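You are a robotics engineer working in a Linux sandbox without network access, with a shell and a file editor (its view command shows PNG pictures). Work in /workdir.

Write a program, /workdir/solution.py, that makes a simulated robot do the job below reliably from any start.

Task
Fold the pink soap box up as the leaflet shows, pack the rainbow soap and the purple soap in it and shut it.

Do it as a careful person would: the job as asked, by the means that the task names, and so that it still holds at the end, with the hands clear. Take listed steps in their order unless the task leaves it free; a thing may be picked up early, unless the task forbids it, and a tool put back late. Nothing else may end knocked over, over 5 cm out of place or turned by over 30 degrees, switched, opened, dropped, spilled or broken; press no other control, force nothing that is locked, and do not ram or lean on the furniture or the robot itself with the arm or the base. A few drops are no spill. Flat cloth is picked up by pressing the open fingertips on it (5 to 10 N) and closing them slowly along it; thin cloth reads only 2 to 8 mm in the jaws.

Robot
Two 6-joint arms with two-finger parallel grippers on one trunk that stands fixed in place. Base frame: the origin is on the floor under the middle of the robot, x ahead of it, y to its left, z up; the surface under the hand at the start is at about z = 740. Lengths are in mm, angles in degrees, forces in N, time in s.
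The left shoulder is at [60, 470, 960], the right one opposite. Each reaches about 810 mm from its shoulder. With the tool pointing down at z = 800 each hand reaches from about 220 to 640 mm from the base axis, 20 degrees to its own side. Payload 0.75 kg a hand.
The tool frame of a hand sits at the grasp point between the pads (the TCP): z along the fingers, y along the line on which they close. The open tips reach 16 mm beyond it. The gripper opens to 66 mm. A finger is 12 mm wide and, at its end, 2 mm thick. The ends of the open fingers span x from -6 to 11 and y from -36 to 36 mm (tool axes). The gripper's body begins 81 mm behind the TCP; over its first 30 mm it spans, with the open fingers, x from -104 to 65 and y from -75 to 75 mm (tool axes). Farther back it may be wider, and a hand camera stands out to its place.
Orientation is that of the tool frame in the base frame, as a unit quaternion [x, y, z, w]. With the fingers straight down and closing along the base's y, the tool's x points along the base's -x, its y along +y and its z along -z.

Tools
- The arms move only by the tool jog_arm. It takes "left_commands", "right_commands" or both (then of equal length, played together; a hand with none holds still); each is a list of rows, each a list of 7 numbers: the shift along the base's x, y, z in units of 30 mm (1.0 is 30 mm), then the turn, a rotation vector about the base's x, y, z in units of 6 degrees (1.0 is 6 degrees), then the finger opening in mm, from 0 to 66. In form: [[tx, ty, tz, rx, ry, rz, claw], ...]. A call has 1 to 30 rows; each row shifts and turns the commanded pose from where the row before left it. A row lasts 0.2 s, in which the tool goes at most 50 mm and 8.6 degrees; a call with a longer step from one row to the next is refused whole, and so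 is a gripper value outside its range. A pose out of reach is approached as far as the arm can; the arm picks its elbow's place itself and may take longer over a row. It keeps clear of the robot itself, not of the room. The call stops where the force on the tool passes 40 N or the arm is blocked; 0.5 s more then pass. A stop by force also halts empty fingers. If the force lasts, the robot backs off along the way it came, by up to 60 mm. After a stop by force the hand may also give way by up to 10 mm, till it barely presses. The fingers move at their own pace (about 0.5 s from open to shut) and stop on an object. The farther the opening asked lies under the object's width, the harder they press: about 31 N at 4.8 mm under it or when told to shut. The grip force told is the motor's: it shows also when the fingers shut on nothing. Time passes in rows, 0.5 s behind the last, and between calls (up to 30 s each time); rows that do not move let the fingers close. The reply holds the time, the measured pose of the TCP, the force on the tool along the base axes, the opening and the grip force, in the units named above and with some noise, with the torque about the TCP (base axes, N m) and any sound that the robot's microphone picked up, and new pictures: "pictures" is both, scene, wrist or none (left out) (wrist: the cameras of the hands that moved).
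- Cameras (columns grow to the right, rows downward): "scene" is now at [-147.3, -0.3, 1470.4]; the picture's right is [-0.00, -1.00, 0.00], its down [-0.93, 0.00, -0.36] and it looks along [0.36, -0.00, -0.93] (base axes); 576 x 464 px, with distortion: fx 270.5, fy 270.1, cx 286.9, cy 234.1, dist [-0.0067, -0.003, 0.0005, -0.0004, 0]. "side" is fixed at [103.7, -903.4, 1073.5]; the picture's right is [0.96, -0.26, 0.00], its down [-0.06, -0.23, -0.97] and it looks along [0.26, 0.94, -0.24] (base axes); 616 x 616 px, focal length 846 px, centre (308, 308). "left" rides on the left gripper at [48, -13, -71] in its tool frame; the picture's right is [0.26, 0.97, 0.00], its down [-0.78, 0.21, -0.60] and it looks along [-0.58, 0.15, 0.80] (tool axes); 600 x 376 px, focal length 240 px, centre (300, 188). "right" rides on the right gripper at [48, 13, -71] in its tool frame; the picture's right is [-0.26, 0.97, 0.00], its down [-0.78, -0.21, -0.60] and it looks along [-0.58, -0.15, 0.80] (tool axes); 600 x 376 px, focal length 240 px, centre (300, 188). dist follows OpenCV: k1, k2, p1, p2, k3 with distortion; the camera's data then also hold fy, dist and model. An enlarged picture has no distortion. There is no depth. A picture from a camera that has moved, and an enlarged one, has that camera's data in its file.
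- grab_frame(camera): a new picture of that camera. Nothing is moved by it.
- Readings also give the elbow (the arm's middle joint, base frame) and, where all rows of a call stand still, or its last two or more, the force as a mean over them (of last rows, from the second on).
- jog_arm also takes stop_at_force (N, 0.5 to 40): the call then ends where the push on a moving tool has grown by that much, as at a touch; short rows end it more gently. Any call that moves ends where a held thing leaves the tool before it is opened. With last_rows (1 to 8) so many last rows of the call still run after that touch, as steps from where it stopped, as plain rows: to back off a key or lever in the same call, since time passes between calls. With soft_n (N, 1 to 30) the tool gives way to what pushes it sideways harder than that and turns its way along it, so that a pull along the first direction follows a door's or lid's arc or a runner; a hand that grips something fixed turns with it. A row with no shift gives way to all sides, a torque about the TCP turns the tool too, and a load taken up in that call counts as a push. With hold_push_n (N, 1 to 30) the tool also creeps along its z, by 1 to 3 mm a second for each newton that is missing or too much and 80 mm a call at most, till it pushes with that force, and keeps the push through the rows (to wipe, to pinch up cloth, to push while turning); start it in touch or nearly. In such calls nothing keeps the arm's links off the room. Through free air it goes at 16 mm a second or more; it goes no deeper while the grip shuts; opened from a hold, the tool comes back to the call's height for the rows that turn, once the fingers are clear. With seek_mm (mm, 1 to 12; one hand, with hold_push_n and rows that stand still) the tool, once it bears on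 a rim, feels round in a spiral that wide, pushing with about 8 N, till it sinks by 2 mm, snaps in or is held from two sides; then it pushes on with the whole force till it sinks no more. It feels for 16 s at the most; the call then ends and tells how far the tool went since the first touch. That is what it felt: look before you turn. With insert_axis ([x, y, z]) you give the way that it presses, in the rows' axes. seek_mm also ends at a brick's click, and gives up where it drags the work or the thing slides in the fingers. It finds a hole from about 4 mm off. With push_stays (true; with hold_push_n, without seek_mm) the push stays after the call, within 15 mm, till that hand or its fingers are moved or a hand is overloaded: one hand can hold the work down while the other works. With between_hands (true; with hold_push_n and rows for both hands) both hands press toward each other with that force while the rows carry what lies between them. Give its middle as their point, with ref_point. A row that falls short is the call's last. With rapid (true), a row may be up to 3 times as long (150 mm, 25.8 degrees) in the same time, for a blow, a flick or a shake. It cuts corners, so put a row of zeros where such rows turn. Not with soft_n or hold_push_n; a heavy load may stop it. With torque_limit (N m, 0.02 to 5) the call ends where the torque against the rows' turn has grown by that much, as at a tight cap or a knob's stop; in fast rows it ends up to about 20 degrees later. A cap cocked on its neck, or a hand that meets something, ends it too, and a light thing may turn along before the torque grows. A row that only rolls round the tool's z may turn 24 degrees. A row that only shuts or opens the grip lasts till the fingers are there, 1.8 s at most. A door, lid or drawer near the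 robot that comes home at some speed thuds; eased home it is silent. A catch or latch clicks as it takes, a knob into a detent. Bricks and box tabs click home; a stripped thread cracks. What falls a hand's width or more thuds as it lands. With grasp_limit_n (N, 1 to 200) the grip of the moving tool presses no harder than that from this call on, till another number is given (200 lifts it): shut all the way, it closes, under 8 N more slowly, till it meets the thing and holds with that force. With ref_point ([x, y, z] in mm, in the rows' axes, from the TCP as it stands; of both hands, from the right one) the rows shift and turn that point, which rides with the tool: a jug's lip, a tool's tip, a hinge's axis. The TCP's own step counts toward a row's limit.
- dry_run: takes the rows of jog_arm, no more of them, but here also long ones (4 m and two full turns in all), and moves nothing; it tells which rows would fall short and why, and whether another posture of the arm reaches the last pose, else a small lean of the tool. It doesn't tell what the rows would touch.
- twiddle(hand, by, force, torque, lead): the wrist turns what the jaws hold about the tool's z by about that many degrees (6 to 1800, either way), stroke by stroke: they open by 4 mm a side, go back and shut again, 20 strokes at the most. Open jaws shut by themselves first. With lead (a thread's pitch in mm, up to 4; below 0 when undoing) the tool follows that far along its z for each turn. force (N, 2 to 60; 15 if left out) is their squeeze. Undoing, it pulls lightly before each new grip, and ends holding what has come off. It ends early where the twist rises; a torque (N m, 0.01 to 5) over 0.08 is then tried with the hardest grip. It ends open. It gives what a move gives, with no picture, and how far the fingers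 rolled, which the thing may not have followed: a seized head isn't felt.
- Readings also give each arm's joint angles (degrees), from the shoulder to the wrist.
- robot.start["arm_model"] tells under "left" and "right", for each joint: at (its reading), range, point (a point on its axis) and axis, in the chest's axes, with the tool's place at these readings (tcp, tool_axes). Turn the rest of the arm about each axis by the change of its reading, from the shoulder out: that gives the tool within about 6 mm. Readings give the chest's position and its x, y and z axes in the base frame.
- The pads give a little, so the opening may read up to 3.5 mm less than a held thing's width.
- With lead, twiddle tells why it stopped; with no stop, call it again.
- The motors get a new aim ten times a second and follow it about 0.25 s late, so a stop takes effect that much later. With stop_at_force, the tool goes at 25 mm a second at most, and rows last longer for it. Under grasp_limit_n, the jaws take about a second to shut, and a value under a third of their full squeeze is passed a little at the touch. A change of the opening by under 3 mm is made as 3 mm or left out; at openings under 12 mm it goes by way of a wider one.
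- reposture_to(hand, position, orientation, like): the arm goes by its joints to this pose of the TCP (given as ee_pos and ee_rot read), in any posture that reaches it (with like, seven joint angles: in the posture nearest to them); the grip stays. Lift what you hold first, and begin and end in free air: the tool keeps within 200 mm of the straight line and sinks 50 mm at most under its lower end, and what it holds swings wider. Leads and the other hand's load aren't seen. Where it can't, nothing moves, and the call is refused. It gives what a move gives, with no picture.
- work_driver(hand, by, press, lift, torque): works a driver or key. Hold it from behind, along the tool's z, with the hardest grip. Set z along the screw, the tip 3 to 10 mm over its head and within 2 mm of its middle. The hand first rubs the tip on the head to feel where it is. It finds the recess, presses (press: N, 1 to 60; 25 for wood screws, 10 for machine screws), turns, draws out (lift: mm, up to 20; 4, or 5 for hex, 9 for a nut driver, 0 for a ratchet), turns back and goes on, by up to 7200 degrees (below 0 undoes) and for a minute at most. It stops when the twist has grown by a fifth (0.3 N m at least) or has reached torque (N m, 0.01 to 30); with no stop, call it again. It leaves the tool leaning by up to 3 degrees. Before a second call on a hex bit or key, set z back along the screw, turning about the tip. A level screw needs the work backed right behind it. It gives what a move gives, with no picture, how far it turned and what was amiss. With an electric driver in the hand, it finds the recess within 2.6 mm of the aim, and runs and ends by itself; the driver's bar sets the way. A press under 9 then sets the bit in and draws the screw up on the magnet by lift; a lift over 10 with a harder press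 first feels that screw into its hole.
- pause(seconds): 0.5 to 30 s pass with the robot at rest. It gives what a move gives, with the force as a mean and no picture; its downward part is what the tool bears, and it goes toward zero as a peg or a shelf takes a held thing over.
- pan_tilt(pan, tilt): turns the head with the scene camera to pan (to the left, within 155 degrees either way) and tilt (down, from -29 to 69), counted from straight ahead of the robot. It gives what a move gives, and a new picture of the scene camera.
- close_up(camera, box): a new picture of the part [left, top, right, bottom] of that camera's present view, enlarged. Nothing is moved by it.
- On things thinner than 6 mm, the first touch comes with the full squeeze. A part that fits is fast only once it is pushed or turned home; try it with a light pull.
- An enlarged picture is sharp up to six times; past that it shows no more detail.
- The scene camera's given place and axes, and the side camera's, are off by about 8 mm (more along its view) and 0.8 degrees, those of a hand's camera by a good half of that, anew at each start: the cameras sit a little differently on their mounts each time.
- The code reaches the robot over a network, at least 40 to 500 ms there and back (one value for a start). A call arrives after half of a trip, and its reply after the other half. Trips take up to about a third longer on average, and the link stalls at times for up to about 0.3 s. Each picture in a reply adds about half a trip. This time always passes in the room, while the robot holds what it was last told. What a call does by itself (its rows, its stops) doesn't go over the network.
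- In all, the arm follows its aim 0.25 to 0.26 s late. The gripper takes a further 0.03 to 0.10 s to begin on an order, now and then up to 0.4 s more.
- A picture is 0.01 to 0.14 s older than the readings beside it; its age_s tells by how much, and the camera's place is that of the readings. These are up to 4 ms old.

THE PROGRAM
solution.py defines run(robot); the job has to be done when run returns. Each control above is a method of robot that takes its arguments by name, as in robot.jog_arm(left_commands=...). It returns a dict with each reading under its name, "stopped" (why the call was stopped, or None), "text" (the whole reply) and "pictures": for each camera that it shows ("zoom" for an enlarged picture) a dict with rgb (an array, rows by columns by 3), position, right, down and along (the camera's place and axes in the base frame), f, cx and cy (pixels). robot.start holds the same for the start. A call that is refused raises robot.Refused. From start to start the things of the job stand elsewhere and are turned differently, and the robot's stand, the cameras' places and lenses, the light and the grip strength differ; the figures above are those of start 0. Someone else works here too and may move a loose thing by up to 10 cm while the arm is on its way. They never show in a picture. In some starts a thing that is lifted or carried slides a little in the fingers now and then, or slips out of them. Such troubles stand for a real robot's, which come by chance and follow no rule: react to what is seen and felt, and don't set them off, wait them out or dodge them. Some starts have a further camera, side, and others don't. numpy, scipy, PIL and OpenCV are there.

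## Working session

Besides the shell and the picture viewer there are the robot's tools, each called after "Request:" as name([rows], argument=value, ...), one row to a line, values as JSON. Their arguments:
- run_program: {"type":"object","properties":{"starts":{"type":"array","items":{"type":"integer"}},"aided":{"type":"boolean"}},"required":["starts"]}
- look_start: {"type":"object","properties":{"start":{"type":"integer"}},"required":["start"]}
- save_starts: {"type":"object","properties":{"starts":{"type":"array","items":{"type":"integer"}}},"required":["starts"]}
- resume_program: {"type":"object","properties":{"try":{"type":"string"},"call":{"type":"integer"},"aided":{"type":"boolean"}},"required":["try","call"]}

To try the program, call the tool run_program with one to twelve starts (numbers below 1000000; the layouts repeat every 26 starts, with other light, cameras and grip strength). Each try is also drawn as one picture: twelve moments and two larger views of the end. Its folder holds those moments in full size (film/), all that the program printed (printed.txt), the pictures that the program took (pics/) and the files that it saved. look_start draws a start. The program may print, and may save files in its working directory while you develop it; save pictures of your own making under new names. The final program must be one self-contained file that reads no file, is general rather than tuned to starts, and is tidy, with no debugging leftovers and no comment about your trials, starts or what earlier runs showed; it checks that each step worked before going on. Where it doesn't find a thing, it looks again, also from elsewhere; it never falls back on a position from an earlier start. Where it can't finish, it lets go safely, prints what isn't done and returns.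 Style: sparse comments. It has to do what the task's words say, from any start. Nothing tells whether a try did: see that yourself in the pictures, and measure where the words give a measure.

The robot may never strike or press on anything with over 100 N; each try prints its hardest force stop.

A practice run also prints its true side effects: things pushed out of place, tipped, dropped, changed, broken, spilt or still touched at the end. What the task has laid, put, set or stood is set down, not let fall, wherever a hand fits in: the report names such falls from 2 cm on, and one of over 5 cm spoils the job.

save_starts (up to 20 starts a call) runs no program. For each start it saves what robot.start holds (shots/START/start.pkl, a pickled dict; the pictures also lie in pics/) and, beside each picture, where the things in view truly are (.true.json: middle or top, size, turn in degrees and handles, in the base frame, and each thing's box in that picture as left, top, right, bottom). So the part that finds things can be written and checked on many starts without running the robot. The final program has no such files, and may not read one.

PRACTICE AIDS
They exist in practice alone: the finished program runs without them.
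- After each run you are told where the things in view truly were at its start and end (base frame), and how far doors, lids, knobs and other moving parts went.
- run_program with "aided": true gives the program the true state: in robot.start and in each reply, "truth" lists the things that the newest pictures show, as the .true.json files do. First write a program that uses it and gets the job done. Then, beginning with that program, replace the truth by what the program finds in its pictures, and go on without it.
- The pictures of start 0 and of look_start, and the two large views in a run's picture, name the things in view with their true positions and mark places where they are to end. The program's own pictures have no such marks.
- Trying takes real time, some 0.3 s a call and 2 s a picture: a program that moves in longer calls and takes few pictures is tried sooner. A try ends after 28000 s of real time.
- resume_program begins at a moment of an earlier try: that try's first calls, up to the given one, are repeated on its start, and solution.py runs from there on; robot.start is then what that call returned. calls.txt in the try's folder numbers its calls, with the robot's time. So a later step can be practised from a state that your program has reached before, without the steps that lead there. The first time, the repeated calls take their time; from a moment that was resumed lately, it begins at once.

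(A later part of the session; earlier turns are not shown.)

Request:
run_program(starts=[25,16,10,3,18,0,13,1,7,12,20,22], aided=true)

```text
start 25: the program ran to its end; ended at 1660 s after 894 calls; force stops 1, the hardest at 40 N; side effects: none; picture: runs/081_start25/film.png
truly, at the start (base frame, mm): pink soap box middle [376.0, 97.0, 741.0], turned -7.0 degrees; rainbow soap middle [499.0, -362.0, 758.0], turned 3.0 degrees; pink soap box inside top [376.0, 98.0, 743.0], turned -7.0 degrees; purple soap middle [500.0, -266.0, 758.0], turned -4.0 degrees; soap board middle [500.0, -314.0, 743.0], turned -1.0 degrees; pink soap box front wall middle [367.0, 27.0, 741.0], turned to -0.0 degrees (shut 90.0, open 0.0); pink soap box wall top middle [365.0, 6.0, 741.0], turned to -0.0 degrees (shut 90.0, open 0.0); pink soap box inner wall middle [362.0, -15.0, 741.0], turned to -0.0 degrees (shut 90.0, open 0.0); pink soap box left front ear middle [264.0, 39.0, 741.0], turned to 0.0 degrees (shut 90.0, open 0.0); pink soap box left side middle [272.0, 109.0, 741.0], turned to 0.0 degrees (shut 90.0, open 0.0); pink soap box right front ear middle [471.0, 14.0, 741.0], turned to 0.0 degrees (shut 90.0, open 0.0); pink soap box back wall middle [384.0, 166.0, 741.0], turned to -0.0 degrees (shut 90.0, open 0.0); pink soap box right side middle [480.0, 84.0, 741.0], turned to 0.0 degrees (shut 90.0, open 0.0); pink soap box left back ear middle [280.0, 177.0, 741.0], turned to 0.0 degrees (shut 90.0, open 0.0); pink soap box right back ear middle [487.0, 152.0, 741.0], turned to 0.0 degrees (shut 90.0, open 0.0); pink soap box lid middle [392.0, 230.0, 741.0], turned to -0.0 degrees (shut 90.0, open 0.0)
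truly, at the end (base frame, mm): pink soap box middle [426.0, 75.0, 741.0], turned 179.0 degrees; rainbow soap middle [499.0, -362.0, 758.0], turned 3.0 degrees; pink soap box inside top [426.0, 73.0, 743.0], turned 179.0 degrees; purple soap middle [500.0, -266.0, 758.0], turned -4.0 degrees; soap board middle [500.0, -314.0, 743.0], turned -1.0 degrees; pink soap box inner wall middle [428.0, 174.0, 764.0], turned to 0.6 degrees (shut 90.0, open 0.0); pink soap box wall top middle [428.0, 164.0, 745.0], turned to 61.1 degrees (shut 90.0, open 0.0); pink soap box front wall middle [427.0, 145.0, 742.0], turned to 1.2 degrees (shut 90.0, open 0.0); pink soap box right front ear middle [359.0, 126.0, 763.0], turned to 85.6 degrees (shut 90.0, open 0.0); pink soap box lid flap middle [423.0, -120.0, 742.0], turned to 0.0 degrees (shut 90.0, open 0.0); pink soap box left front ear middle [496.0, 123.0, 764.0], turned to 86.0 degrees (shut 90.0, open 0.0); pink soap box right side middle [336.0, 76.0, 759.0], turned to 78.9 degrees (shut 90.0, open 0.0)
truly, parts that move: pink soap box front wall turns from 90 (shut) to 0 (open) degrees: -0 at the start, -0.3 to 14.8 on the way, 1.2 at the end; pink soap box wall top turns from 90 (shut) to 0 (open) degrees: -0 at the start, -0 to 109.4 on the way, 61.1 at the end; pink soap box inner wall turns from 90 (shut) to 0 (open) degrees: -0 at the start, -2.8 to 13.7 on the way, 0.6 at the end; pink soap box left front ear turns from 90 (shut) to 0 (open) degrees: 0 at the start, -0.2 to 146.4 on the way, 86 at the end; pink soap box left side turns from 90 (shut) to 0 (open) degrees: 0 at the start, -0.1 to 133.7 on the way, 78 at the end; pink soap box right front ear turns from 90 (shut) to 0 (open) degrees: 0 at the start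, -4.8 to 146 on the way, 85.6 at the end; pink soap box back wall turns from 90 (shut) to 0 (open) degrees: -0 at the start, -0.1 to 0.4 on the way, 0.2 at the end; pink soap box right side turns from 90 (shut) to 0 (open) degrees: 0 at the start, 0 to 136.6 on the way, 78.9 at the end
EXC ['measuring', 'right side', 'left side']

start 16: the program ran to its end; ended at 748 s after 415 calls; force stops 2, the hardest at 46 N; side effects: none; picture: runs/081_start16/film.png
truly, at the start (base frame, mm): pink soap box middle [304.0, 155.0, 741.0], turned 6.0 degrees; rainbow soap middle [359.0, -67.0, 758.0], turned -122.0 degrees; pink soap box inside top [304.0, 156.0, 743.0], turned 6.0 degrees; purple soap middle [437.0, -124.0, 758.0], turned -129.0 degrees; pink soap box right back ear middle [400.0, 234.0, 741.0], turned to 0.0 degrees (shut 90.0, open 0.0); pink soap box right side middle [408.0, 166.0, 741.0], turned to 0.0 degrees (shut 90.0, open 0.0); pink soap box back wall middle [297.0, 224.0, 741.0], turned to -0.0 degrees (shut 90.0, open 0.0); pink soap box right lid wing middle [384.0, 300.0, 741.0], turned to 0.0 degrees (shut 90.0, open 0.0); pink soap box lid middle [290.0, 288.0, 741.0], turned to -0.0 degrees (shut 90.0, open 0.0); pink soap box right front ear middle [415.0, 96.0, 741.0], turned to 0.0 degrees (shut 90.0, open 0.0); pink soap box front wall middle [311.0, 85.0, 741.0], turned to -0.0 degrees (shut 90.0, open 0.0); pink soap box lid flap middle [283.0, 348.0, 741.0], turned to 0.0 degrees (shut 90.0, open 0.0); pink soap box wall top middle [314.0, 64.0, 741.0], turned to -0.0 degrees (shut 90.0, open 0.0); pink soap box left back ear middle [193.0, 212.0, 741.0], turned to 0.0 degrees (shut 90.0, open 0.0);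 pink soap box inner wall middle [316.0, 43.0, 741.0], turned to -0.0 degrees (shut 90.0, open 0.0); pink soap box left side middle [200.0, 144.0, 741.0], turned to 0.0 degrees (shut 90.0, open 0.0)
truly, at the end (base frame, mm): pink soap box middle [314.0, 164.0, 741.0], turned 139.0 degrees; rainbow soap middle [359.0, -67.0, 758.0], turned -122.0 degrees; pink soap box inside top [313.0, 162.0, 743.0], turned 139.0 degrees; purple soap middle [437.0, -124.0, 758.0], turned -129.0 degrees; pink soap box right front ear middle [278.0, 256.0, 770.0], turned to 94.2 degrees (shut 90.0, open 0.0); pink soap box inner wall middle [352.0, 208.0, 801.0], turned to 1.0 degrees (shut 90.0, open 0.0); pink soap box wall top middle [352.0, 208.0, 780.0], turned to 10.2 degrees (shut 90.0, open 0.0); pink soap box front wall middle [350.0, 205.0, 759.0], turned to 79.0 degrees (shut 90.0, open 0.0); pink soap box right side middle [238.0, 229.0, 753.0], turned to 37.3 degrees (shut 90.0, open 0.0); pink soap box left front ear middle [411.0, 142.0, 770.0], turned to 94.1 degrees (shut 90.0, open 0.0); pink soap box right back ear middle [214.0, 183.0, 769.0], turned to 83.0 degrees (shut 90.0, open 0.0); pink soap box left side middle [391.0, 98.0, 753.0], turned to 37.5 degrees (shut 90.0, open 0.0); soap board middle [398.0, -96.0, 743.0], turned -126.0 degrees; pink soap box back wall middle [269.0, 111.0, 742.0], turned to 0.0 degrees (shut 90.0, open 0.0)
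truly, parts that move: pink soap box right back ear turns from 90 (shut) to 0 (open) degrees: 0 at the start, -1.5 to 141.7 on the way, 83 at the end; pink soap box right side turns from 90 (shut) to 0 (open) degrees: 0 at the start, 0 to 135 on the way, 37.3 at the end; pink soap box back wall turns from 90 (shut) to 0 (open) degrees: -0 at the start, -0.1 to 6.8 on the way, 0 at the end; pink soap box right lid wing turns from 90 (shut) to 0 (open) degrees: 0 at the start, 0 to 0.2 on the way, 0.2 at the end; pink soap box lid turns from 90 (shut) to 0 (open) degrees: -0 at the start, -0.1 to 0.5 on the way, -0 at the end; pink soap box right front ear turns from 90 (shut) to 0 (open) degrees: 0 at the start, -1.5 to 161.1 on the way, 94.2 at the end; pink soap box front wall turns from 90 (shut) to 0 (open) degrees: -0 at the start, -0 to 136.9 on the way, 79 at the end; pink soap box lid flap turns from 90 (shut) to 0 (open) degrees: 0 at the start, 0 to 0.1 on the way, 0.1 at the end
EXC ['measuring', 'right side', 'left side']

start 10: the program ran to its end; ended at 842 s after 465 calls; force stops 0; side effects: none; picture: runs/081_start10/film.png
truly, at the start (base frame, mm): pink soap box middle [328.0, 167.0, 741.0], turned -147.0 degrees; rainbow soap middle [294.0, -324.0, 758.0], turned -20.0 degrees; pink soap box inside top [329.0, 166.0, 743.0], turned -147.0 degrees; purple soap middle [334.0, -236.0, 758.0], turned -27.0 degrees; pink soap box left side middle [416.0, 224.0, 741.0], turned to 0.0 degrees (shut 90.0, open 0.0); pink soap box back wall middle [366.0, 109.0, 741.0], turned to -0.0 degrees (shut 90.0, open 0.0); pink soap box left back ear middle [453.0, 166.0, 741.0], turned to 0.0 degrees (shut 90.0, open 0.0); pink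 soap box front wall middle [290.0, 226.0, 741.0], turned to -0.0 degrees (shut 90.0, open 0.0); pink soap box left front ear middle [377.0, 283.0, 741.0], turned to 0.0 degrees (shut 90.0, open 0.0); pink soap box wall top middle [278.0, 244.0, 741.0], turned to -0.0 degrees (shut 90.0, open 0.0); pink soap box left lid wing middle [481.0, 104.0, 741.0], turned to 0.0 degrees (shut 90.0, open 0.0); pink soap box lid middle [400.0, 55.0, 741.0], turned to -0.0 degrees (shut 90.0, open 0.0); pink soap box inner wall middle [267.0, 262.0, 741.0], turned to -0.0 degrees (shut 90.0, open 0.0); soap board middle [314.0, -280.0, 743.0], turned -24.0 degrees; pink soap box right side middle [240.0, 111.0, 741.0], turned to 0.0 degrees (shut 90.0, open 0.0); pink soap box right back ear middle [277.0, 53.0, 741.0], turned to 0.0 degrees (shut 90.0, open 0.0)
truly, at the end (base frame, mm): pink soap box middle [425.0, 93.0, 742.0], turned 178.0 degrees; rainbow soap middle [294.0, -324.0, 758.0], turned -20.0 degrees; pink soap box inside top [425.0, 91.0, 743.0], turned 178.0 degrees; purple soap middle [334.0, -236.0, 758.0], turned -27.0 degrees; soap board middle [314.0, -280.0, 743.0], turned -24.0 degrees; pink soap box wall top middle [427.0, 150.0, 774.0], turned to 144.1 degrees (shut 90.0, open 0.0); pink soap box front wall middle [427.0, 148.0, 759.0], turned to 76.8 degrees (shut 90.0, open 0.0); pink soap box inner wall middle [427.0, 135.0, 759.0], turned to 5.9 degrees (shut 90.0, open 0.0); pink soap box right front ear middle [337.0, 123.0, 762.0], turned to 154.7 degrees (shut 90.0, open 0.0); pink soap box left front ear middle [515.0, 118.0, 761.0], turned to 154.9 degrees (shut 90.0, open 0.0); pink soap box right side middle [328.0, 95.0, 756.0], turned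 to 54.8 degrees (shut 90.0, open 0.0); pink soap box lid flap middle [420.0, -102.0, 742.0], turned to -0.0 degrees (shut 90.0, open 0.0)
truly, parts that move: pink soap box left side turns from 90 (shut) to 0 (open) degrees: 0 at the start, 0 to 136.5 on the way, 55.1 at the end; pink soap box back wall turns from 90 (shut) to 0 (open) degrees: -0 at the start, -0.6 to 9.1 on the way, -0 at the end; pink soap box left back ear turns from 90 (shut) to 0 (open) degrees: 0 at the start, -4.7 to 144.3 on the way, 84.7 at the end; pink soap box front wall turns from 90 (shut) to 0 (open) degrees: -0 at the start, -0.3 to 128.1 on the way, 76.8 at the end; pink soap box left front ear turns from 90 (shut) to 0 (open) degrees: 0 at the start, -4.7 to 169 on the way, 154.9 at the end; pink soap box wall top turns from 90 (shut) to 0 (open) degrees: -0 at the start, -0 to 150.4 on the way, 144.1 at the end; pink soap box left lid wing turns from 90 (shut) to 0 (open) degrees: 0 at the start, 0 to 0.1 on the way, 0.1 at the end; pink soap box lid turns from 90 (shut) to 0 (open) degrees: -0 at the start, -0.1 to 0.8 on the way, 0.5 at the end
EXC ['measuring', 'left side', 'right side']

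start 3: the program ran to its end; ended at 1548 s after 878 calls; force stops 0; side effects: none; picture: runs/081_start3/film.png
truly, at the start (base frame, mm): pink soap box middle [391.0, 170.0, 741.0], turned -180.0 degrees; rainbow soap middle [380.0, -108.0, 758.0], turned -169.0 degrees; pink soap box inside top [391.0, 168.0, 743.0], turned -180.0 degrees; purple soap middle [391.0, -204.0, 758.0], turned -176.0 degrees; soap board middle [386.0, -156.0, 743.0], turned -173.0 degrees; pink soap box lid flap middle [391.0, -24.0, 741.0], turned to 0.0 degrees (shut 90.0, open 0.0); pink soap box front wall middle [391.0, 240.0, 741.0], turned to -0.0 degrees (shut 90.0, open 0.0); pink soap box wall top middle [391.0, 261.0, 741.0], turned to -0.0 degrees (shut 90.0, open 0.0); pink soap box inner wall middle [391.0, 282.0, 741.0], turned to -0.0 degrees (shut 90.0, open 0.0); pink soap box right side middle [286.0, 170.0, 741.0], turned to 0.0 degrees (shut 90.0, open 0.0); pink soap box right front ear middle [286.0, 240.0, 741.0], turned to 0.0 degrees (shut 90.0, open 0.0); pink soap box back wall middle [391.0, 100.0, 741.0], turned to -0.0 degrees (shut 90.0, open 0.0); pink soap box right lid wing middle [296.0, 33.0, 741.0], turned to 0.0 degrees (shut 90.0, open 0.0); pink soap box right back ear middle [286.0, 101.0, 741.0], turned to 0.0 degrees (shut 90.0, open 0.0); pink soap box left side middle [495.0, 170.0, 741.0], turned to 0.0 degrees (shut 90.0, open 0.0); pink soap box left front ear middle [495.0, 240.0, 741.0], turned to 0.0 degrees (shut 90.0, open 0.0)
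truly, at the end (base frame, mm): pink soap box middle [387.0, 154.0, 741.0], turned 131.0 degrees; rainbow soap middle [380.0, -108.0, 758.0], turned -169.0 degrees; pink soap box inside top [386.0, 153.0, 743.0], turned 131.0 degrees; purple soap middle [391.0, -204.0, 758.0], turned -176.0 degrees; pink soap box right front ear middle [381.0, 239.0, 763.0], turned to 82.9 degrees (shut 90.0, open 0.0); pink soap box right side middle [328.0, 222.0, 759.0], turned to 79.2 degrees (shut 90.0, open 0.0); pink soap box inner wall middle [460.0, 217.0, 768.0], turned to 0.7 degrees (shut 90.0, open 0.0); pink soap box wall top middle [454.0, 212.0, 748.0], turned to 63.2 degrees (shut 90.0, open 0.0); pink soap box front wall middle [440.0, 200.0, 743.0], turned to 5.7 degrees (shut 90.0, open 0.0); pink soap box right back ear middle [304.0, 174.0, 763.0], turned to 84.9 degrees (shut 90.0, open 0.0); soap board middle [386.0, -156.0, 743.0], turned -173.0 degrees; pink soap box left front ear middle [470.0, 135.0, 764.0], turned to 84.9 degrees (shut 90.0, open 0.0); pink soap box back wall middle [335.0, 108.0, 742.0], turned to 0.2 degrees (shut 90.0, open 0.0); pink soap box right lid wing middle [222.0, 136.0, 742.0], turned to 0.0 degrees (shut 90.0, open 0.0); pink soap box left side middle [447.0, 86.0, 759.0], turned to 77.3 degrees (shut 90.0, open 0.0)
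truly, parts that move: pink soap box lid flap turns from 90 (shut) to 0 (open) degrees: 0 at the start, 0 to 0.1 on the way, 0 at the end; pink soap box front wall turns from 90 (shut) to 0 (open) degrees: -0 at the start, -0.5 to 20.5 on the way, 5.7 at the end; pink soap box wall top turns from 90 (shut) to 0 (open) degrees: -0 at the start, -0 to 116.9 on the way, 63.2 at the end; pink soap box inner wall turns from 90 (shut) to 0 (open) degrees: -0 at the start, -4.6 to 14.1 on the way, 0.7 at the end; pink soap box right side turns from 90 (shut) to 0 (open) degrees: 0 at the start, 0 to 137.8 on the way, 79.2 at the end; pink soap box right front ear turns from 90 (shut) to 0 (open) degrees: 0 at the start, -7.5 to 141.4 on the way, 82.9 at the end; pink soap box back wall turns from 90 (shut) to 0 (open) degrees: -0 at the start, -0.3 to 0.4 on the way, 0.2 at the end; pink soap box right lid wing turns from 90 (shut) to 0 (open) degrees: 0 at the start, 0 to 0 on the way, 0 at the end
EXC ['measuring', 'left side', 'right side']

start 18: the program ran to its end; ended at 1009 s after 557 calls; force stops 1, the hardest at 50 N; side effects: none; picture: runs/081_start18/film.png
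truly, at the start (base frame, mm): pink soap box middle [274.0, 105.0, 741.0], turned -79.0 degrees; rainbow soap middle [396.0, -175.0, 758.0], turned 19.0 degrees; pink soap box inside top [275.0, 105.0, 743.0], turned -79.0 degrees; purple soap middle [371.0, -82.0, 758.0], turned 12.0 degrees; pink soap box back wall middle [342.0, 118.0, 741.0], turned to -0.0 degrees (shut 90.0, open 0.0); pink soap box lid middle [405.0, 131.0, 741.0], turned to -0.0 degrees (shut 90.0, open 0.0); pink soap box left back ear middle [321.0, 220.0, 741.0], turned to 0.0 degrees (shut 90.0, open 0.0); pink soap box right back ear middle [361.0, 16.0, 741.0], turned to 0.0 degrees (shut 90.0, open 0.0); soap board middle [383.0, -129.0, 743.0], turned 15.0 degrees; pink soap box left side middle [253.0, 207.0, 741.0], turned to 0.0 degrees (shut 90.0, open 0.0); pink soap box left lid wing middle [389.0, 224.0, 741.0], turned to 0.0 degrees (shut 90.0, open 0.0); pink soap box right lid wing middle [426.0, 38.0, 741.0], turned to 0.0 degrees (shut 90.0, open 0.0); pink soap box right side middle [294.0, 2.0, 741.0], turned to 0.0 degrees (shut 90.0, open 0.0); pink soap box front wall middle [205.0, 91.0, 741.0], turned to -0.0 degrees (shut 90.0, open 0.0); pink soap box lid flap middle [464.0, 143.0, 741.0], turned to 0.0 degrees (shut 90.0, open 0.0); pink soap box wall top middle [184.0, 87.0, 741.0], turned to -0.0 degrees (shut 90.0, open 0.0)
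truly, at the end (base frame, mm): pink soap box middle [378.0, 191.0, 741.0], turned 140.0 degrees; rainbow soap middle [396.0, -175.0, 758.0], turned 19.0 degrees; pink soap box inside top [377.0, 189.0, 743.0], turned 140.0 degrees; purple soap middle [371.0, -82.0, 758.0], turned 12.0 degrees; pink soap box right front ear middle [358.0, 272.0, 763.0], turned to 87.0 degrees (shut 90.0, open 0.0); pink soap box inner wall middle [419.0, 240.0, 783.0], turned to 75.0 degrees (shut 90.0, open 0.0); pink soap box wall top middle [428.0, 251.0, 771.0], turned to 28.4 degrees (shut 90.0, open 0.0); pink soap box right side middle [309.0, 248.0, 759.0], turned to 80.1 degrees (shut 90.0, open 0.0); pink soap box front wall middle [419.0, 240.0, 754.0], turned to 45.5 degrees (shut 90.0, open 0.0); pink soap box right back ear middle [293.0, 196.0, 763.0], turned to 84.5 degrees (shut 90.0, open 0.0); pink soap box left front ear middle [466.0, 187.0, 764.0], turned to 76.6 degrees (shut 90.0, open 0.0); pink soap box back wall middle [334.0, 137.0, 745.0], turned to 12.5 degrees (shut 90.0, open 0.0); pink soap box left side middle [448.0, 133.0, 759.0], turned to 77.1 degrees (shut 90.0, open 0.0); pink soap box right lid wing middle [220.0, 147.0, 760.0], turned to 0.1 degrees (shut 90.0, open 0.0); soap board middle [383.0, -129.0, 743.0], turned 15.0 degrees; pink soap box left back ear middle [400.0, 106.0, 763.0], turned to 80.2 degrees (shut 90.0, open 0.0)
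truly, parts that move: pink soap box back wall turns from 90 (shut) to 0 (open) degrees: -0 at the start, -0.3 to 40.7 on the way, 12.5 at the end; pink soap box lid turns from 90 (shut) to 0 (open) degrees: -0 at the start, -0.5 to 0.6 on the way, 0 at the end; pink soap box left back ear turns from 90 (shut) to 0 (open) degrees: 0 at the start, -4.2 to 143.2 on the way, 80.2 at the end; pink soap box right back ear turns from 90 (shut) to 0 (open) degrees: 0 at the start, -4.1 to 144.2 on the way, 84.5 at the end; pink soap box left side turns from 90 (shut) to 0 (open) degrees: 0 at the start, 0 to 136.3 on the way, 77.1 at the end; pink soap box left lid wing turns from 90 (shut) to 0 (open) degrees: 0 at the start, -0.2 to 0.1 on the way, 0.1 at the end; pink soap box right lid wing turns from 90 (shut) to 0 (open) degrees: 0 at the start, -0.1 to 0.1 on the way, 0.1 at the end; pink soap box right side turns from 90 (shut) to 0 (open) degrees: 0 at the start, 0 to 136.2 on the way, 80.1 at the end
EXC ['measuring', 'left side', 'right side']

start 0: the program ran to its end; ended at 1161 s after 729 calls; force stops 2, the hardest at 44 N; side effects: soap box inner is still touched; picture: runs/081_start0/film.png
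truly, at the start (base frame, mm): pink soap box middle [259.0, 41.0, 741.0], turned -102.0 degrees; rainbow soap middle [352.0, -259.0, 758.0], turned -169.0 degrees; pink soap box inside top [260.0, 41.0, 743.0], turned -102.0 degrees; purple soap middle [363.0, -354.0, 758.0], turned -176.0 degrees; pink soap box lid middle [390.0, 12.0, 741.0], turned to -0.0 degrees (shut 90.0, open 0.0); pink soap box back wall middle [327.0, 26.0, 741.0], turned to -0.0 degrees (shut 90.0, open 0.0); pink soap box right lid wing middle [371.0, -80.0, 741.0], turned to 0.0 degrees (shut 90.0, open 0.0); pink soap box lid flap middle [448.0, -1.0, 741.0], turned to 0.0 degrees (shut 90.0, open 0.0); pink soap box right back ear middle [303.0, -75.0, 741.0], turned to 0.0 degrees (shut 90.0, open 0.0); pink soap box left lid wing middle [412.0, 104.0, 741.0], turned to 0.0 degrees (shut 90.0, open 0.0); pink soap box left back ear middle [348.0, 128.0, 741.0], turned to 0.0 degrees (shut 90.0, open 0.0); pink soap box right side middle [236.0, -61.0, 741.0], turned to 0.0 degrees (shut 90.0, open 0.0); pink soap box left side middle [281.0, 144.0, 741.0], turned to 0.0 degrees (shut 90.0, open 0.0); pink soap box front wall middle [190.0, 56.0, 741.0], turned to -0.0 degrees (shut 90.0, open 0.0); pink soap box left front ear middle [212.0, 158.0, 741.0], turned to 0.0 degrees (shut 90.0, open 0.0); soap board middle [358.0, -307.0, 743.0], turned -173.0 degrees
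truly, at the end (base frame, mm): pink soap box middle [390.0, 350.0, 868.0], turned 178.0 degrees; rainbow soap middle [352.0, -259.0, 758.0], turned -169.0 degrees; pink soap box inside top [390.0, 347.0, 869.0], turned 178.0 degrees; purple soap middle [363.0, -354.0, 758.0], turned -176.0 degrees; pink soap box inner wall middle [383.0, 443.0, 930.0], turned to -3.2 degrees (shut 90.0, open 0.0); pink soap box wall top middle [385.0, 427.0, 916.0], turned to 14.0 degrees (shut 90.0, open 0.0); pink soap box front wall middle [386.0, 409.0, 904.0], turned to 0.1 degrees (shut 90.0, open 0.0); pink soap box left front ear middle [451.0, 380.0, 922.0], turned to 85.5 degrees (shut 90.0, open 0.0); pink soap box right front ear middle [316.0, 384.0, 901.0], turned to 84.1 degrees (shut 90.0, open 0.0); pink soap box left side middle [476.0, 338.0, 898.0], turned to 80.5 degrees (shut 90.0, open 0.0); pink soap box right side middle [299.0, 343.0, 869.0], turned to 79.1 degrees (shut 90.0, open 0.0); pink soap box left back ear middle [458.0, 294.0, 871.0], turned to 85.0 degrees (shut 90.0, open 0.0); pink soap box right back ear middle [321.0, 297.0, 849.0], turned to 82.8 degrees (shut 90.0, open 0.0); pink soap box back wall middle [394.0, 290.0, 832.0], turned to 0.2 degrees (shut 90.0, open 0.0); soap board middle [358.0, -307.0, 743.0], turned -173.0 degrees; pink soap box lid middle [398.0, 234.0, 800.0], turned to 0.2 degrees (shut 90.0, open 0.0)
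truly, parts that move: pink soap box lid turns from 90 (shut) to 0 (open) degrees: -0 at the start, -0.2 to 0.2 on the way, 0.2 at the end; pink soap box back wall turns from 90 (shut) to 0 (open) degrees: -0 at the start, -0.3 to 0.4 on the way, 0.2 at the end; pink soap box right lid wing turns from 90 (shut) to 0 (open) degrees: 0 at the start, -0.1 to 0 on the way, -0 at the end; pink soap box lid flap turns from 90 (shut) to 0 (open) degrees: 0 at the start, 0 to 0.2 on the way, 0.1 at the end; pink soap box right back ear turns from 90 (shut) to 0 (open) degrees: 0 at the start, -6.7 to 141.3 on the way, 82.8 at the end; pink soap box left lid wing turns from 90 (shut) to 0 (open) degrees: 0 at the start, -0.3 to 0 on the way, 0 at the end; pink soap box left back ear turns from 90 (shut) to 0 (open) degrees: 0 at the start, -7.3 to 145.1 on the way, 85 at the end; pink soap box right side turns from 90 (shut) to 0 (open) degrees: 0 at the start, 0 to 137.4 on the way, 79.1 at the end
EXC ['measuring', 'right side', 'left side']

start 13: the program ran to its end; ended at 1005 s after 570 calls; force stops 3, the hardest at 44 N; side effects: none; picture: runs/081_start13/film.png
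truly, at the start (base frame, mm): pink soap box middle [331.0, 227.0, 741.0], turned -123.0 degrees; rainbow soap middle [367.0, -187.0, 758.0], turned 36.0 degrees; pink soap box inside top [332.0, 226.0, 743.0], turned -123.0 degrees; purple soap middle [317.0, -106.0, 758.0], turned 29.0 degrees; pink soap box back wall middle [389.0, 189.0, 741.0], turned to -0.0 degrees (shut 90.0, open 0.0); pink soap box lid middle [443.0, 153.0, 741.0], turned to -0.0 degrees (shut 90.0, open 0.0); pink soap box front wall middle [272.0, 265.0, 741.0], turned to -0.0 degrees (shut 90.0, open 0.0); pink soap box left side middle [388.0, 314.0, 741.0], turned to 0.0 degrees (shut 90.0, open 0.0); pink soap box left back ear middle [445.0, 276.0, 741.0], turned to 0.0 degrees (shut 90.0, open 0.0); pink soap box right side middle [273.0, 139.0, 741.0], turned to 0.0 degrees (shut 90.0, open 0.0); pink soap box right back ear middle [331.0, 102.0, 741.0], turned to 0.0 degrees (shut 90.0, open 0.0); pink soap box wall top middle [254.0, 277.0, 741.0], turned to -0.0 degrees (shut 90.0, open 0.0); soap board middle [342.0, -147.0, 743.0], turned 32.0 degrees; pink soap box left lid wing middle [497.0, 231.0, 741.0], turned to 0.0 degrees (shut 90.0, open 0.0); pink soap box left front ear middle [329.0, 353.0, 741.0], turned to 0.0 degrees (shut 90.0, open 0.0); pink soap box right lid wing middle [393.0, 73.0, 741.0], turned to 0.0 degrees (shut 90.0, open 0.0)
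truly, at the end (base frame, mm): pink soap box middle [333.0, 178.0, 741.0], turned 147.0 degrees; rainbow soap middle [367.0, -187.0, 758.0], turned 36.0 degrees; pink soap box inside top [332.0, 177.0, 743.0], turned 147.0 degrees; purple soap middle [317.0, -106.0, 758.0], turned 29.0 degrees; pink soap box inner wall middle [368.0, 233.0, 795.0], turned to 1.3 degrees (shut 90.0, open 0.0); pink soap box wall top middle [371.0, 238.0, 775.0], turned to 47.0 degrees (shut 90.0, open 0.0); pink soap box right front ear middle [302.0, 256.0, 763.0], turned to 90.1 degrees (shut 90.0, open 0.0); pink soap box front wall middle [366.0, 230.0, 757.0], turned to 56.8 degrees (shut 90.0, open 0.0); pink soap box right side middle [258.0, 227.0, 759.0], turned to 79.8 degrees (shut 90.0, open 0.0); pink soap box left front ear middle [416.0, 182.0, 763.0], turned to 90.3 degrees (shut 90.0, open 0.0); pink soap box right back ear middle [248.0, 174.0, 763.0], turned to 84.7 degrees (shut 90.0, open 0.0); soap board middle [342.0, -147.0, 743.0], turned 32.0 degrees; pink soap box left side middle [409.0, 130.0, 759.0], turned to 79.3 degrees (shut 90.0, open 0.0); pink soap box back wall middle [295.0, 120.0, 741.0], turned to -0.0 degrees (shut 90.0, open 0.0); pink soap box left back ear middle [364.0, 97.0, 763.0], turned to 79.4 degrees (shut 90.0, open 0.0)
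truly, parts that move: pink soap box back wall turns from 90 (shut) to 0 (open) degrees: -0 at the start, -0.1 to 5.3 on the way, -0 at the end; pink soap box lid turns from 90 (shut) to 0 (open) degrees: -0 at the start, -0.3 to 0.2 on the way, 0.1 at the end; pink soap box front wall turns from 90 (shut) to 0 (open) degrees: -0 at the start, -0.3 to 112.9 on the way, 56.8 at the end; pink soap box left side turns from 90 (shut) to 0 (open) degrees: 0 at the start, 0 to 136.6 on the way, 79.3 at the end; pink soap box left back ear turns from 90 (shut) to 0 (open) degrees: 0 at the start, -4.9 to 141.3 on the way, 79.4 at the end; pink soap box right side turns from 90 (shut) to 0 (open) degrees: 0 at the start, 0 to 135.8 on the way, 79.8 at the end; pink soap box right back ear turns from 90 (shut) to 0 (open) degrees: 0 at the start, -3.1 to 144.8 on the way, 84.7 at the end; pink soap box wall top turns from 90 (shut) to 0 (open) degrees: -0 at the start, -0 to 84.3 on the way, 47 at the end
EXC ['measuring', 'left side', 'right side']

start 1: the program ran to its end; ended at 1336 s after 718 calls; force stops 1, the hardest at 50 N; side effects: none; picture: runs/081_start1/film.png
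truly, at the start (base frame, mm): pink soap box middle [337.0, 184.0, 741.0], turned 150.0 degrees; rainbow soap middle [295.0, -188.0, 758.0], turned -58.0 degrees; pink soap box inside top [337.0, 182.0, 743.0], turned 150.0 degrees; purple soap middle [380.0, -142.0, 758.0], turned -65.0 degrees; soap board middle [338.0, -165.0, 743.0], turned -62.0 degrees; pink soap box left lid wing middle [352.0, 18.0, 741.0], turned to 0.0 degrees (shut 90.0, open 0.0); pink soap box front wall middle [372.0, 244.0, 741.0], turned to -0.0 degrees (shut 90.0, open 0.0); pink soap box wall top middle [382.0, 263.0, 741.0], turned to -0.0 degrees (shut 90.0, open 0.0); pink soap box inner wall middle [393.0, 281.0, 741.0], turned to 0.0 degrees (shut 90.0, open 0.0); pink soap box left front ear middle [463.0, 193.0, 741.0], turned to 0.0 degrees (shut 90.0, open 0.0); pink soap box left side middle [428.0, 132.0, 741.0], turned to 0.0 degrees (shut 90.0, open 0.0); pink soap box right front ear middle [281.0, 296.0, 741.0], turned to 0.0 degrees (shut 90.0, open 0.0); pink soap box left back ear middle [394.0, 72.0, 741.0], turned to 0.0 degrees (shut 90.0, open 0.0); pink soap box lid flap middle [241.0, 15.0, 741.0], turned to 0.0 degrees (shut 90.0, open 0.0); pink soap box back wall middle [303.0, 123.0, 741.0], turned to -0.0 degrees (shut 90.0, open 0.0); pink soap box right side middle [246.0, 236.0, 741.0], turned to 0.0 degrees (shut 90.0, open 0.0)
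truly, at the end (base frame, mm): pink soap box middle [392.0, 22.0, 741.0], turned 0.0 degrees; rainbow soap middle [357.0, 26.0, 755.0], turned -90.0 degrees; pink soap box inside top [392.0, 24.0, 743.0], turned 0.0 degrees; purple soap middle [424.0, 25.0, 755.0], turned -91.0 degrees; soap box leaflet middle [671.0, 317.0, 873.0], turned -103.0 degrees; soap board middle [338.0, -165.0, 743.0], turned -62.0 degrees; pink soap box back wall middle [393.0, 74.0, 760.0], turned to 87.3 degrees (shut 90.0, open 0.0)
truly, parts that move: pink soap box left lid wing turns from 90 (shut) to 0 (open) degrees: 0 at the start, 0 to 168.4 on the way, 97.4 at the end; pink soap box front wall turns from 90 (shut) to 0 (open) degrees: -0 at the start, -0 to 107.2 on the way, 89.2 at the end; pink soap box wall top turns from 90 (shut) to 0 (open) degrees: -0 at the start, -0 to 98.5 on the way, 82 at the end; pink soap box inner wall turns from 90 (shut) to 0 (open) degrees: 0 at the start, -1.2 to 108.9 on the way, 96.8 at the end; pink soap box left front ear turns from 90 (shut) to 0 (open) degrees: 0 at the start, -6.1 to 145.7 on the way, 89.4 at the end; pink soap box left side turns from 90 (shut) to 0 (open) degrees: 0 at the start, -0.1 to 137.1 on the way, 89.8 at the end; pink soap box right front ear turns from 90 (shut) to 0 (open) degrees: 0 at the start, -0.1 to 149.3 on the way, 89.4 at the end; pink soap box left back ear turns from 90 (shut) to 0 (open) degrees: 0 at the start, -6.1 to 144.9 on the way, 89.2 at the end

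start 7: the program ran to its end; ended at 1866 s after 724 calls; force stops 4, the hardest at 46 N; side effects: none; picture: runs/081_start7/film.png
truly, at the start (base frame, mm): pink soap box middle [327.0, 120.0, 741.0], turned 8.0 degrees; rainbow soap middle [435.0, -205.0, 758.0], turned 6.0 degrees; pink soap box inside top [327.0, 122.0, 743.0], turned 8.0 degrees; purple soap middle [431.0, -109.0, 758.0], turned -1.0 degrees; pink soap box right back ear middle [421.0, 202.0, 741.0], turned to 0.0 degrees (shut 90.0, open 0.0); pink soap box back wall middle [318.0, 189.0, 741.0], turned to -0.0 degrees (shut 90.0, open 0.0); pink soap box right lid wing middle [403.0, 268.0, 741.0], turned to 0.0 degrees (shut 90.0, open 0.0); pink soap box lid middle [309.0, 253.0, 741.0], turned to -0.0 degrees (shut 90.0, open 0.0); soap board middle [433.0, -157.0, 743.0], turned 2.0 degrees; pink soap box right side middle [431.0, 134.0, 741.0], turned to 0.0 degrees (shut 90.0, open 0.0); pink soap box inner wall middle [342.0, 9.0, 741.0], turned to -0.0 degrees (shut 90.0, open 0.0); pink soap box wall top middle [339.0, 30.0, 741.0], turned to -0.0 degrees (shut 90.0, open 0.0); pink soap box lid flap middle [301.0, 313.0, 741.0], turned to 0.0 degrees (shut 90.0, open 0.0); pink soap box front wall middle [336.0, 51.0, 741.0], turned to -0.0 degrees (shut 90.0, open 0.0); pink soap box right front ear middle [440.0, 64.0, 741.0], turned to 0.0 degrees (shut 90.0, open 0.0); pink soap box left back ear middle [214.0, 174.0, 741.0], turned to 0.0 degrees (shut 90.0, open 0.0)
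truly, at the end (base frame, mm): pink soap box middle [354.0, 90.0, 741.0], turned 2.0 degrees; rainbow soap middle [436.0, -203.0, 758.0], turned 6.0 degrees; pink soap box inside top [354.0, 92.0, 743.0], turned 2.0 degrees; purple soap middle [414.0, -95.0, 758.0], turned 0.0 degrees; pink soap box lid flap middle [347.0, 273.0, 775.0], turned to 59.3 degrees (shut 90.0, open 0.0); pink soap box right lid wing middle [430.0, 226.0, 766.0], turned to 96.1 degrees (shut 90.0, open 0.0); pink soap box lid middle [349.0, 223.0, 753.0], turned to 8.5 degrees (shut 90.0, open 0.0); pink soap box left lid wing middle [270.0, 220.0, 766.0], turned to 101.3 degrees (shut 90.0, open 0.0); soap board middle [434.0, -155.0, 743.0], turned 2.0 degrees; pink soap box back wall middle [351.0, 160.0, 743.0], turned to 3.2 degrees (shut 90.0, open 0.0); pink soap box right back ear middle [418.0, 142.0, 760.0], turned to 85.0 degrees (shut 90.0, open 0.0); pink soap box left back ear middle [285.0, 138.0, 760.0], turned to 84.7 degrees (shut 90.0, open 0.0); pink soap box right side middle [441.0, 93.0, 760.0], turned to 88.1 degrees (shut 90.0, open 0.0)
truly, parts that move: pink soap box right back ear turns from 90 (shut) to 0 (open) degrees: 0 at the start, -12.4 to 144.5 on the way, 85 at the end; pink soap box back wall turns from 90 (shut) to 0 (open) degrees: -0 at the start, -0.2 to 16.7 on the way, 3.2 at the end; pink soap box right lid wing turns from 90 (shut) to 0 (open) degrees: 0 at the start, 0 to 164.2 on the way, 96.1 at the end; pink soap box lid turns from 90 (shut) to 0 (open) degrees: -0 at the start, -0.2 to 34.3 on the way, 8.5 at the end; pink soap box right side turns from 90 (shut) to 0 (open) degrees: 0 at the start, 0 to 140.1 on the way, 88.1 at the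 end; pink soap box inner wall turns from 90 (shut) to 0 (open) degrees: -0 at the start, -0 to 108.9 on the way, 98.8 at the end; pink soap box wall top turns from 90 (shut) to 0 (open) degrees: -0 at the start, -0 to 99.1 on the way, 79.9 at the end; pink soap box lid flap turns from 90 (shut) to 0 (open) degrees: 0 at the start, 0 to 100.2 on the way, 59.3 at the end
EXC ['measuring', 'right side', 'left side', 'front wall', 'left lid wing', 'right lid wing', 'lid flap']

start 12: the program ran to its end; ended at 1440 s after 868 calls; force stops 1, the hardest at 40 N; side effects: none; picture: runs/081_start12/film.png
truly, at the start (base frame, mm): pink soap box middle [365.0, 243.0, 741.0], turned 172.0 degrees; rainbow soap middle [546.0, -178.0, 758.0], turned 67.0 degrees; pink soap box inside top [365.0, 241.0, 743.0], turned 172.0 degrees; purple soap middle [460.0, -134.0, 758.0], turned 60.0 degrees; pink soap box lid flap middle [337.0, 50.0, 741.0], turned to 0.0 degrees (shut 90.0, open 0.0); soap board middle [503.0, -156.0, 743.0], turned 63.0 degrees; pink soap box lid middle [346.0, 110.0, 741.0], turned to -0.0 degrees (shut 90.0, open 0.0); pink soap box back wall middle [355.0, 174.0, 741.0], turned to -0.0 degrees (shut 90.0, open 0.0); pink soap box left lid wing middle [439.0, 94.0, 741.0], turned to 0.0 degrees (shut 90.0, open 0.0); pink soap box front wall middle [375.0, 312.0, 741.0], turned to -0.0 degrees (shut 90.0, open 0.0); pink soap box right side middle [262.0, 258.0, 741.0], turned to 0.0 degrees (shut 90.0, open 0.0); pink soap box right back ear middle [252.0, 190.0, 741.0], turned to 0.0 degrees (shut 90.0, open 0.0); pink soap box right lid wing middle [252.0, 121.0, 741.0], turned to 0.0 degrees (shut 90.0, open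 0.0); pink soap box left side middle [469.0, 228.0, 741.0], turned to 0.0 degrees (shut 90.0, open 0.0); pink soap box left back ear middle [459.0, 160.0, 741.0], turned to 0.0 degrees (shut 90.0, open 0.0); pink soap box wall top middle [378.0, 333.0, 741.0], turned to -0.0 degrees (shut 90.0, open 0.0)
truly, at the end (base frame, mm): pink soap box middle [336.0, 137.0, 741.0], turned 160.0 degrees; rainbow soap middle [546.0, -178.0, 758.0], turned 67.0 degrees; pink soap box inside top [335.0, 135.0, 743.0], turned 160.0 degrees; purple soap middle [460.0, -134.0, 758.0], turned 60.0 degrees; pink soap box wall top middle [358.0, 198.0, 774.0], turned to 107.2 degrees (shut 90.0, open 0.0); pink soap box front wall middle [356.0, 193.0, 758.0], turned to 62.0 degrees (shut 90.0, open 0.0); pink soap box right front ear middle [275.0, 197.0, 766.0], turned to 122.6 degrees (shut 90.0, open 0.0); pink soap box inner wall middle [354.0, 187.0, 759.0], turned to 70.9 degrees (shut 90.0, open 0.0); pink soap box left front ear middle [422.0, 145.0, 766.0], turned to 120.1 degrees (shut 90.0, open 0.0); pink soap box right side middle [247.0, 169.0, 758.0], turned to 64.2 degrees (shut 90.0, open 0.0); soap board middle [503.0, -156.0, 743.0], turned 63.0 degrees; pink soap box right back ear middle [248.0, 115.0, 766.0], turned to 84.4 degrees (shut 90.0, open 0.0); pink soap box left side middle [425.0, 104.0, 757.0], turned to 61.4 degrees (shut 90.0, open 0.0)
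truly, parts that move: pink soap box lid flap turns from 90 (shut) to 0 (open) degrees: 0 at the start, 0 to 0.4 on the way, 0.1 at the end; pink soap box lid turns from 90 (shut) to 0 (open) degrees: -0 at the start, -0.2 to 0.4 on the way, 0.3 at the end; pink soap box back wall turns from 90 (shut) to 0 (open) degrees: -0 at the start, -0.1 to 2.8 on the way, 0 at the end; pink soap box left lid wing turns from 90 (shut) to 0 (open) degrees: 0 at the start, 0 to 0.4 on the way, 0.3 at the end; pink soap box front wall turns from 90 (shut) to 0 (open) degrees: -0 at the start, -0 to 112.7 on the way, 62 at the end; pink soap box right side turns from 90 (shut) to 0 (open) degrees: 0 at the start, 0 to 135.3 on the way, 64.2 at the end; pink soap box right back ear turns from 90 (shut) to 0 (open) degrees: 0 at the start, -2 to 144.4 on the way, 84.4 at the end; pink soap box right lid wing turns from 90 (shut) to 0 (open) degrees: 0 at the start, -0.1 to 0.6 on the way, -0 at the end
EXC ['measuring', 'left side', 'right side']

start 20: the program ran to its end; ended at 1172 s after 702 calls; force stops 1, the hardest at 40 N; side effects: none; picture: runs/081_start20/film.png
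truly, at the start (base frame, mm): pink soap box middle [324.0, 251.0, 741.0], turned -143.0 degrees; rainbow soap middle [321.0, -153.0, 758.0], turned -145.0 degrees; pink soap box inside top [325.0, 250.0, 743.0], turned -143.0 degrees; purple soap middle [371.0, -235.0, 758.0], turned -152.0 degrees; soap board middle [346.0, -194.0, 743.0], turned -149.0 degrees; pink soap box right lid wing middle [332.0, 85.0, 741.0], turned to 0.0 degrees (shut 90.0, open 0.0); pink soap box back wall middle [366.0, 196.0, 741.0], turned to -0.0 degrees (shut 90.0, open 0.0); pink soap box lid flap middle [442.0, 97.0, 741.0], turned to 0.0 degrees (shut 90.0, open 0.0); pink soap box lid middle [405.0, 144.0, 741.0], turned to -0.0 degrees (shut 90.0, open 0.0); pink soap box left back ear middle [449.0, 260.0, 741.0], turned to 0.0 degrees (shut 90.0, open 0.0); pink soap box left side middle [407.0, 315.0, 741.0], turned to 0.0 degrees (shut 90.0, open 0.0); pink soap box right back ear middle [283.0, 133.0, 741.0], turned to 0.0 degrees (shut 90.0, open 0.0); pink soap box front wall middle [282.0, 307.0, 741.0], turned to -0.0 degrees (shut 90.0, open 0.0); pink soap box right side middle [241.0, 188.0, 741.0], turned to 0.0 degrees (shut 90.0, open 0.0); pink soap box wall top middle [269.0, 324.0, 741.0], turned to -0.0 degrees (shut 90.0, open 0.0); pink soap box left lid wing middle [482.0, 200.0, 741.0], turned to 0.0 degrees (shut 90.0, open 0.0)
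truly, at the end (base frame, mm): pink soap box middle [334.0, 167.0, 742.0], turned 150.0 degrees; rainbow soap middle [321.0, -153.0, 758.0], turned -145.0 degrees; pink soap box inside top [334.0, 166.0, 743.0], turned 150.0 degrees; purple soap middle [371.0, -235.0, 758.0], turned -152.0 degrees; pink soap box wall top middle [366.0, 222.0, 776.0], turned to 92.1 degrees (shut 90.0, open 0.0); pink soap box right front ear middle [289.0, 240.0, 767.0], turned to 112.2 degrees (shut 90.0, open 0.0); pink soap box front wall middle [364.0, 218.0, 758.0], turned to 65.9 degrees (shut 90.0, open 0.0); pink soap box inner wall middle [361.0, 213.0, 760.0], turned to 89.6 degrees (shut 90.0, open 0.0); pink soap box right side middle [253.0, 215.0, 758.0], turned to 63.8 degrees (shut 90.0, open 0.0); soap board middle [346.0, -194.0, 743.0], turned -149.0 degrees; pink soap box left front ear middle [419.0, 163.0, 766.0], turned to 113.6 degrees (shut 90.0, open 0.0); pink soap box right back ear middle [244.0, 163.0, 767.0], turned to 85.5 degrees (shut 90.0, open 0.0); pink soap box left side middle [415.0, 120.0, 758.0], turned to 65.7 degrees (shut 90.0, open 0.0); pink soap box left back ear middle [374.0, 86.0, 766.0], turned to 84.8 degrees (shut 90.0, open 0.0); pink soap box back wall middle [299.0, 107.0, 741.0], turned to -0.0 degrees (shut 90.0, open 0.0)
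truly, parts that move: pink soap box right lid wing turns from 90 (shut) to 0 (open) degrees: 0 at the start, -0.1 to 0.1 on the way, 0.1 at the end; pink soap box back wall turns from 90 (shut) to 0 (open) degrees: -0 at the start, -0.1 to 6.1 on the way, -0 at the end; pink soap box lid flap turns from 90 (shut) to 0 (open) degrees: 0 at the start, 0 to 0.4 on the way, 0.2 at the end; pink soap box lid turns from 90 (shut) to 0 (open) degrees: -0 at the start, -0.3 to 0.5 on the way, 0.3 at the end; pink soap box left back ear turns from 90 (shut) to 0 (open) degrees: 0 at the start, -1.7 to 144.8 on the way, 84.8 at the end; pink soap box left side turns from 90 (shut) to 0 (open) degrees: 0 at the start, -0.1 to 135.1 on the way, 65.7 at the end; pink soap box right back ear turns from 90 (shut) to 0 (open) degrees: 0 at the start, 0 to 146.2 on the way, 85.5 at the end; pink soap box front wall turns from 90 (shut) to 0 (open) degrees: -0 at the start, -0.1 to 118.4 on the way, 65.9 at the end
EXC ['measuring', 'left side', 'right side']

start 22: the program ran to its end; ended at 800 s after 353 calls; force stops 0; side effects: none; picture: runs/081_start22/film.png
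truly, at the start (base frame, mm): pink soap box middle [382.0, 127.0, 741.0], turned -18.0 degrees; rainbow soap middle [411.0, -116.0, 758.0], turned 116.0 degrees; pink soap box inside top [382.0, 128.0, 743.0], turned -18.0 degrees; purple soap middle [321.0, -152.0, 758.0], turned 109.0 degrees; soap board middle [366.0, -134.0, 743.0], turned 112.0 degrees; pink soap box left side middle [282.0, 160.0, 741.0], turned to 0.0 degrees (shut 90.0, open 0.0); pink soap box left front ear middle [260.0, 93.0, 741.0], turned to 0.0 degrees (shut 90.0, open 0.0); pink soap box front wall middle [360.0, 60.0, 741.0], turned to -0.0 degrees (shut 90.0, open 0.0); pink soap box wall top middle [353.0, 40.0, 741.0], turned to -0.0 degrees (shut 90.0, open 0.0); pink soap box left back ear middle [304.0, 225.0, 741.0], turned to 0.0 degrees (shut 90.0, open 0.0); pink soap box back wall middle [403.0, 193.0, 741.0], turned to -0.0 degrees (shut 90.0, open 0.0); pink soap box inner wall middle [346.0, 20.0, 741.0], turned to -0.0 degrees (shut 90.0, open 0.0); pink soap box left lid wing middle [335.0, 286.0, 741.0], turned to 0.0 degrees (shut 90.0, open 0.0); pink soap box lid middle [424.0, 254.0, 741.0], turned to -0.0 degrees (shut 90.0, open 0.0); pink soap box right side middle [481.0, 94.0, 741.0], turned to 0.0 degrees (shut 90.0, open 0.0); pink soap box right front ear middle [458.0, 27.0, 741.0], turned to 0.0 degrees (shut 90.0, open 0.0)
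truly, at the end (base frame, mm): pink soap box middle [396.0, 144.0, 741.0], turned -13.0 degrees; rainbow soap middle [411.0, -116.0, 758.0], turned 116.0 degrees; pink soap box inside top [397.0, 145.0, 743.0], turned -13.0 degrees; purple soap middle [321.0, -152.0, 758.0], turned 109.0 degrees; pink soap box lid flap middle [441.0, 333.0, 742.0], turned to 0.2 degrees (shut 90.0, open 0.0); pink soap box left lid wing middle [336.0, 298.0, 742.0], turned to 0.0 degrees (shut 90.0, open 0.0); pink soap box lid middle [427.0, 274.0, 742.0], turned to -0.0 degrees (shut 90.0, open 0.0); pink soap box left back ear middle [311.0, 235.0, 742.0], turned to 0.1 degrees (shut 90.0, open 0.0); pink soap box back wall middle [412.0, 211.0, 742.0], turned to 0.1 degrees (shut 90.0, open 0.0); pink soap box right lid wing middle [520.0, 255.0, 742.0], turned to 0.0 degrees (shut 90.0, open 0.0); pink soap box left side middle [294.0, 168.0, 742.0], turned to 0.1 degrees (shut 90.0, open 0.0); pink soap box right back ear middle [514.0, 187.0, 742.0], turned to 0.2 degrees (shut 90.0, open 0.0); soap board middle [366.0, -134.0, 743.0], turned 112.0 degrees; soap box leaflet middle [698.0, 260.0, 873.0], turned -100.0 degrees; pink soap box right side middle [498.0, 119.0, 742.0], turned to 0.1 degrees (shut 90.0, open 0.0); pink soap box left front ear middle [279.0, 99.0, 742.0], turned to 0.1 degrees (shut 90.0, open 0.0)
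truly, parts that move: pink soap box left side turns from 90 (shut) to 0 (open) degrees: 0 at the start, -0.1 to 0.1 on the way, 0.1 at the end; pink soap box left front ear turns from 90 (shut) to 0 (open) degrees: 0 at the start, 0 to 0.1 on the way, 0.1 at the end; pink soap box front wall turns from 90 (shut) to 0 (open) degrees: -0 at the start, -0 to 0.1 on the way, 0.1 at the end; pink soap box wall top turns from 90 (shut) to 0 (open) degrees: -0 at the start, -0 to -0 on the way, -0 at the end; pink soap box left back ear turns from 90 (shut) to 0 (open) degrees: 0 at the start, 0 to 0.1 on the way, 0.1 at the end; pink soap box back wall turns from 90 (shut) to 0 (open) degrees: -0 at the start, -0.1 to 0.1 on the way, 0.1 at the end; pink soap box inner wall turns from 90 (shut) to 0 (open) degrees: -0 at the start, -0 to -0 on the way, -0 at the end; pink soap box left lid wing turns from 90 (shut) to 0 (open) degrees: 0 at the start, -0.2 to 0 on the way, 0 at the end
EXC ['measuring']
```

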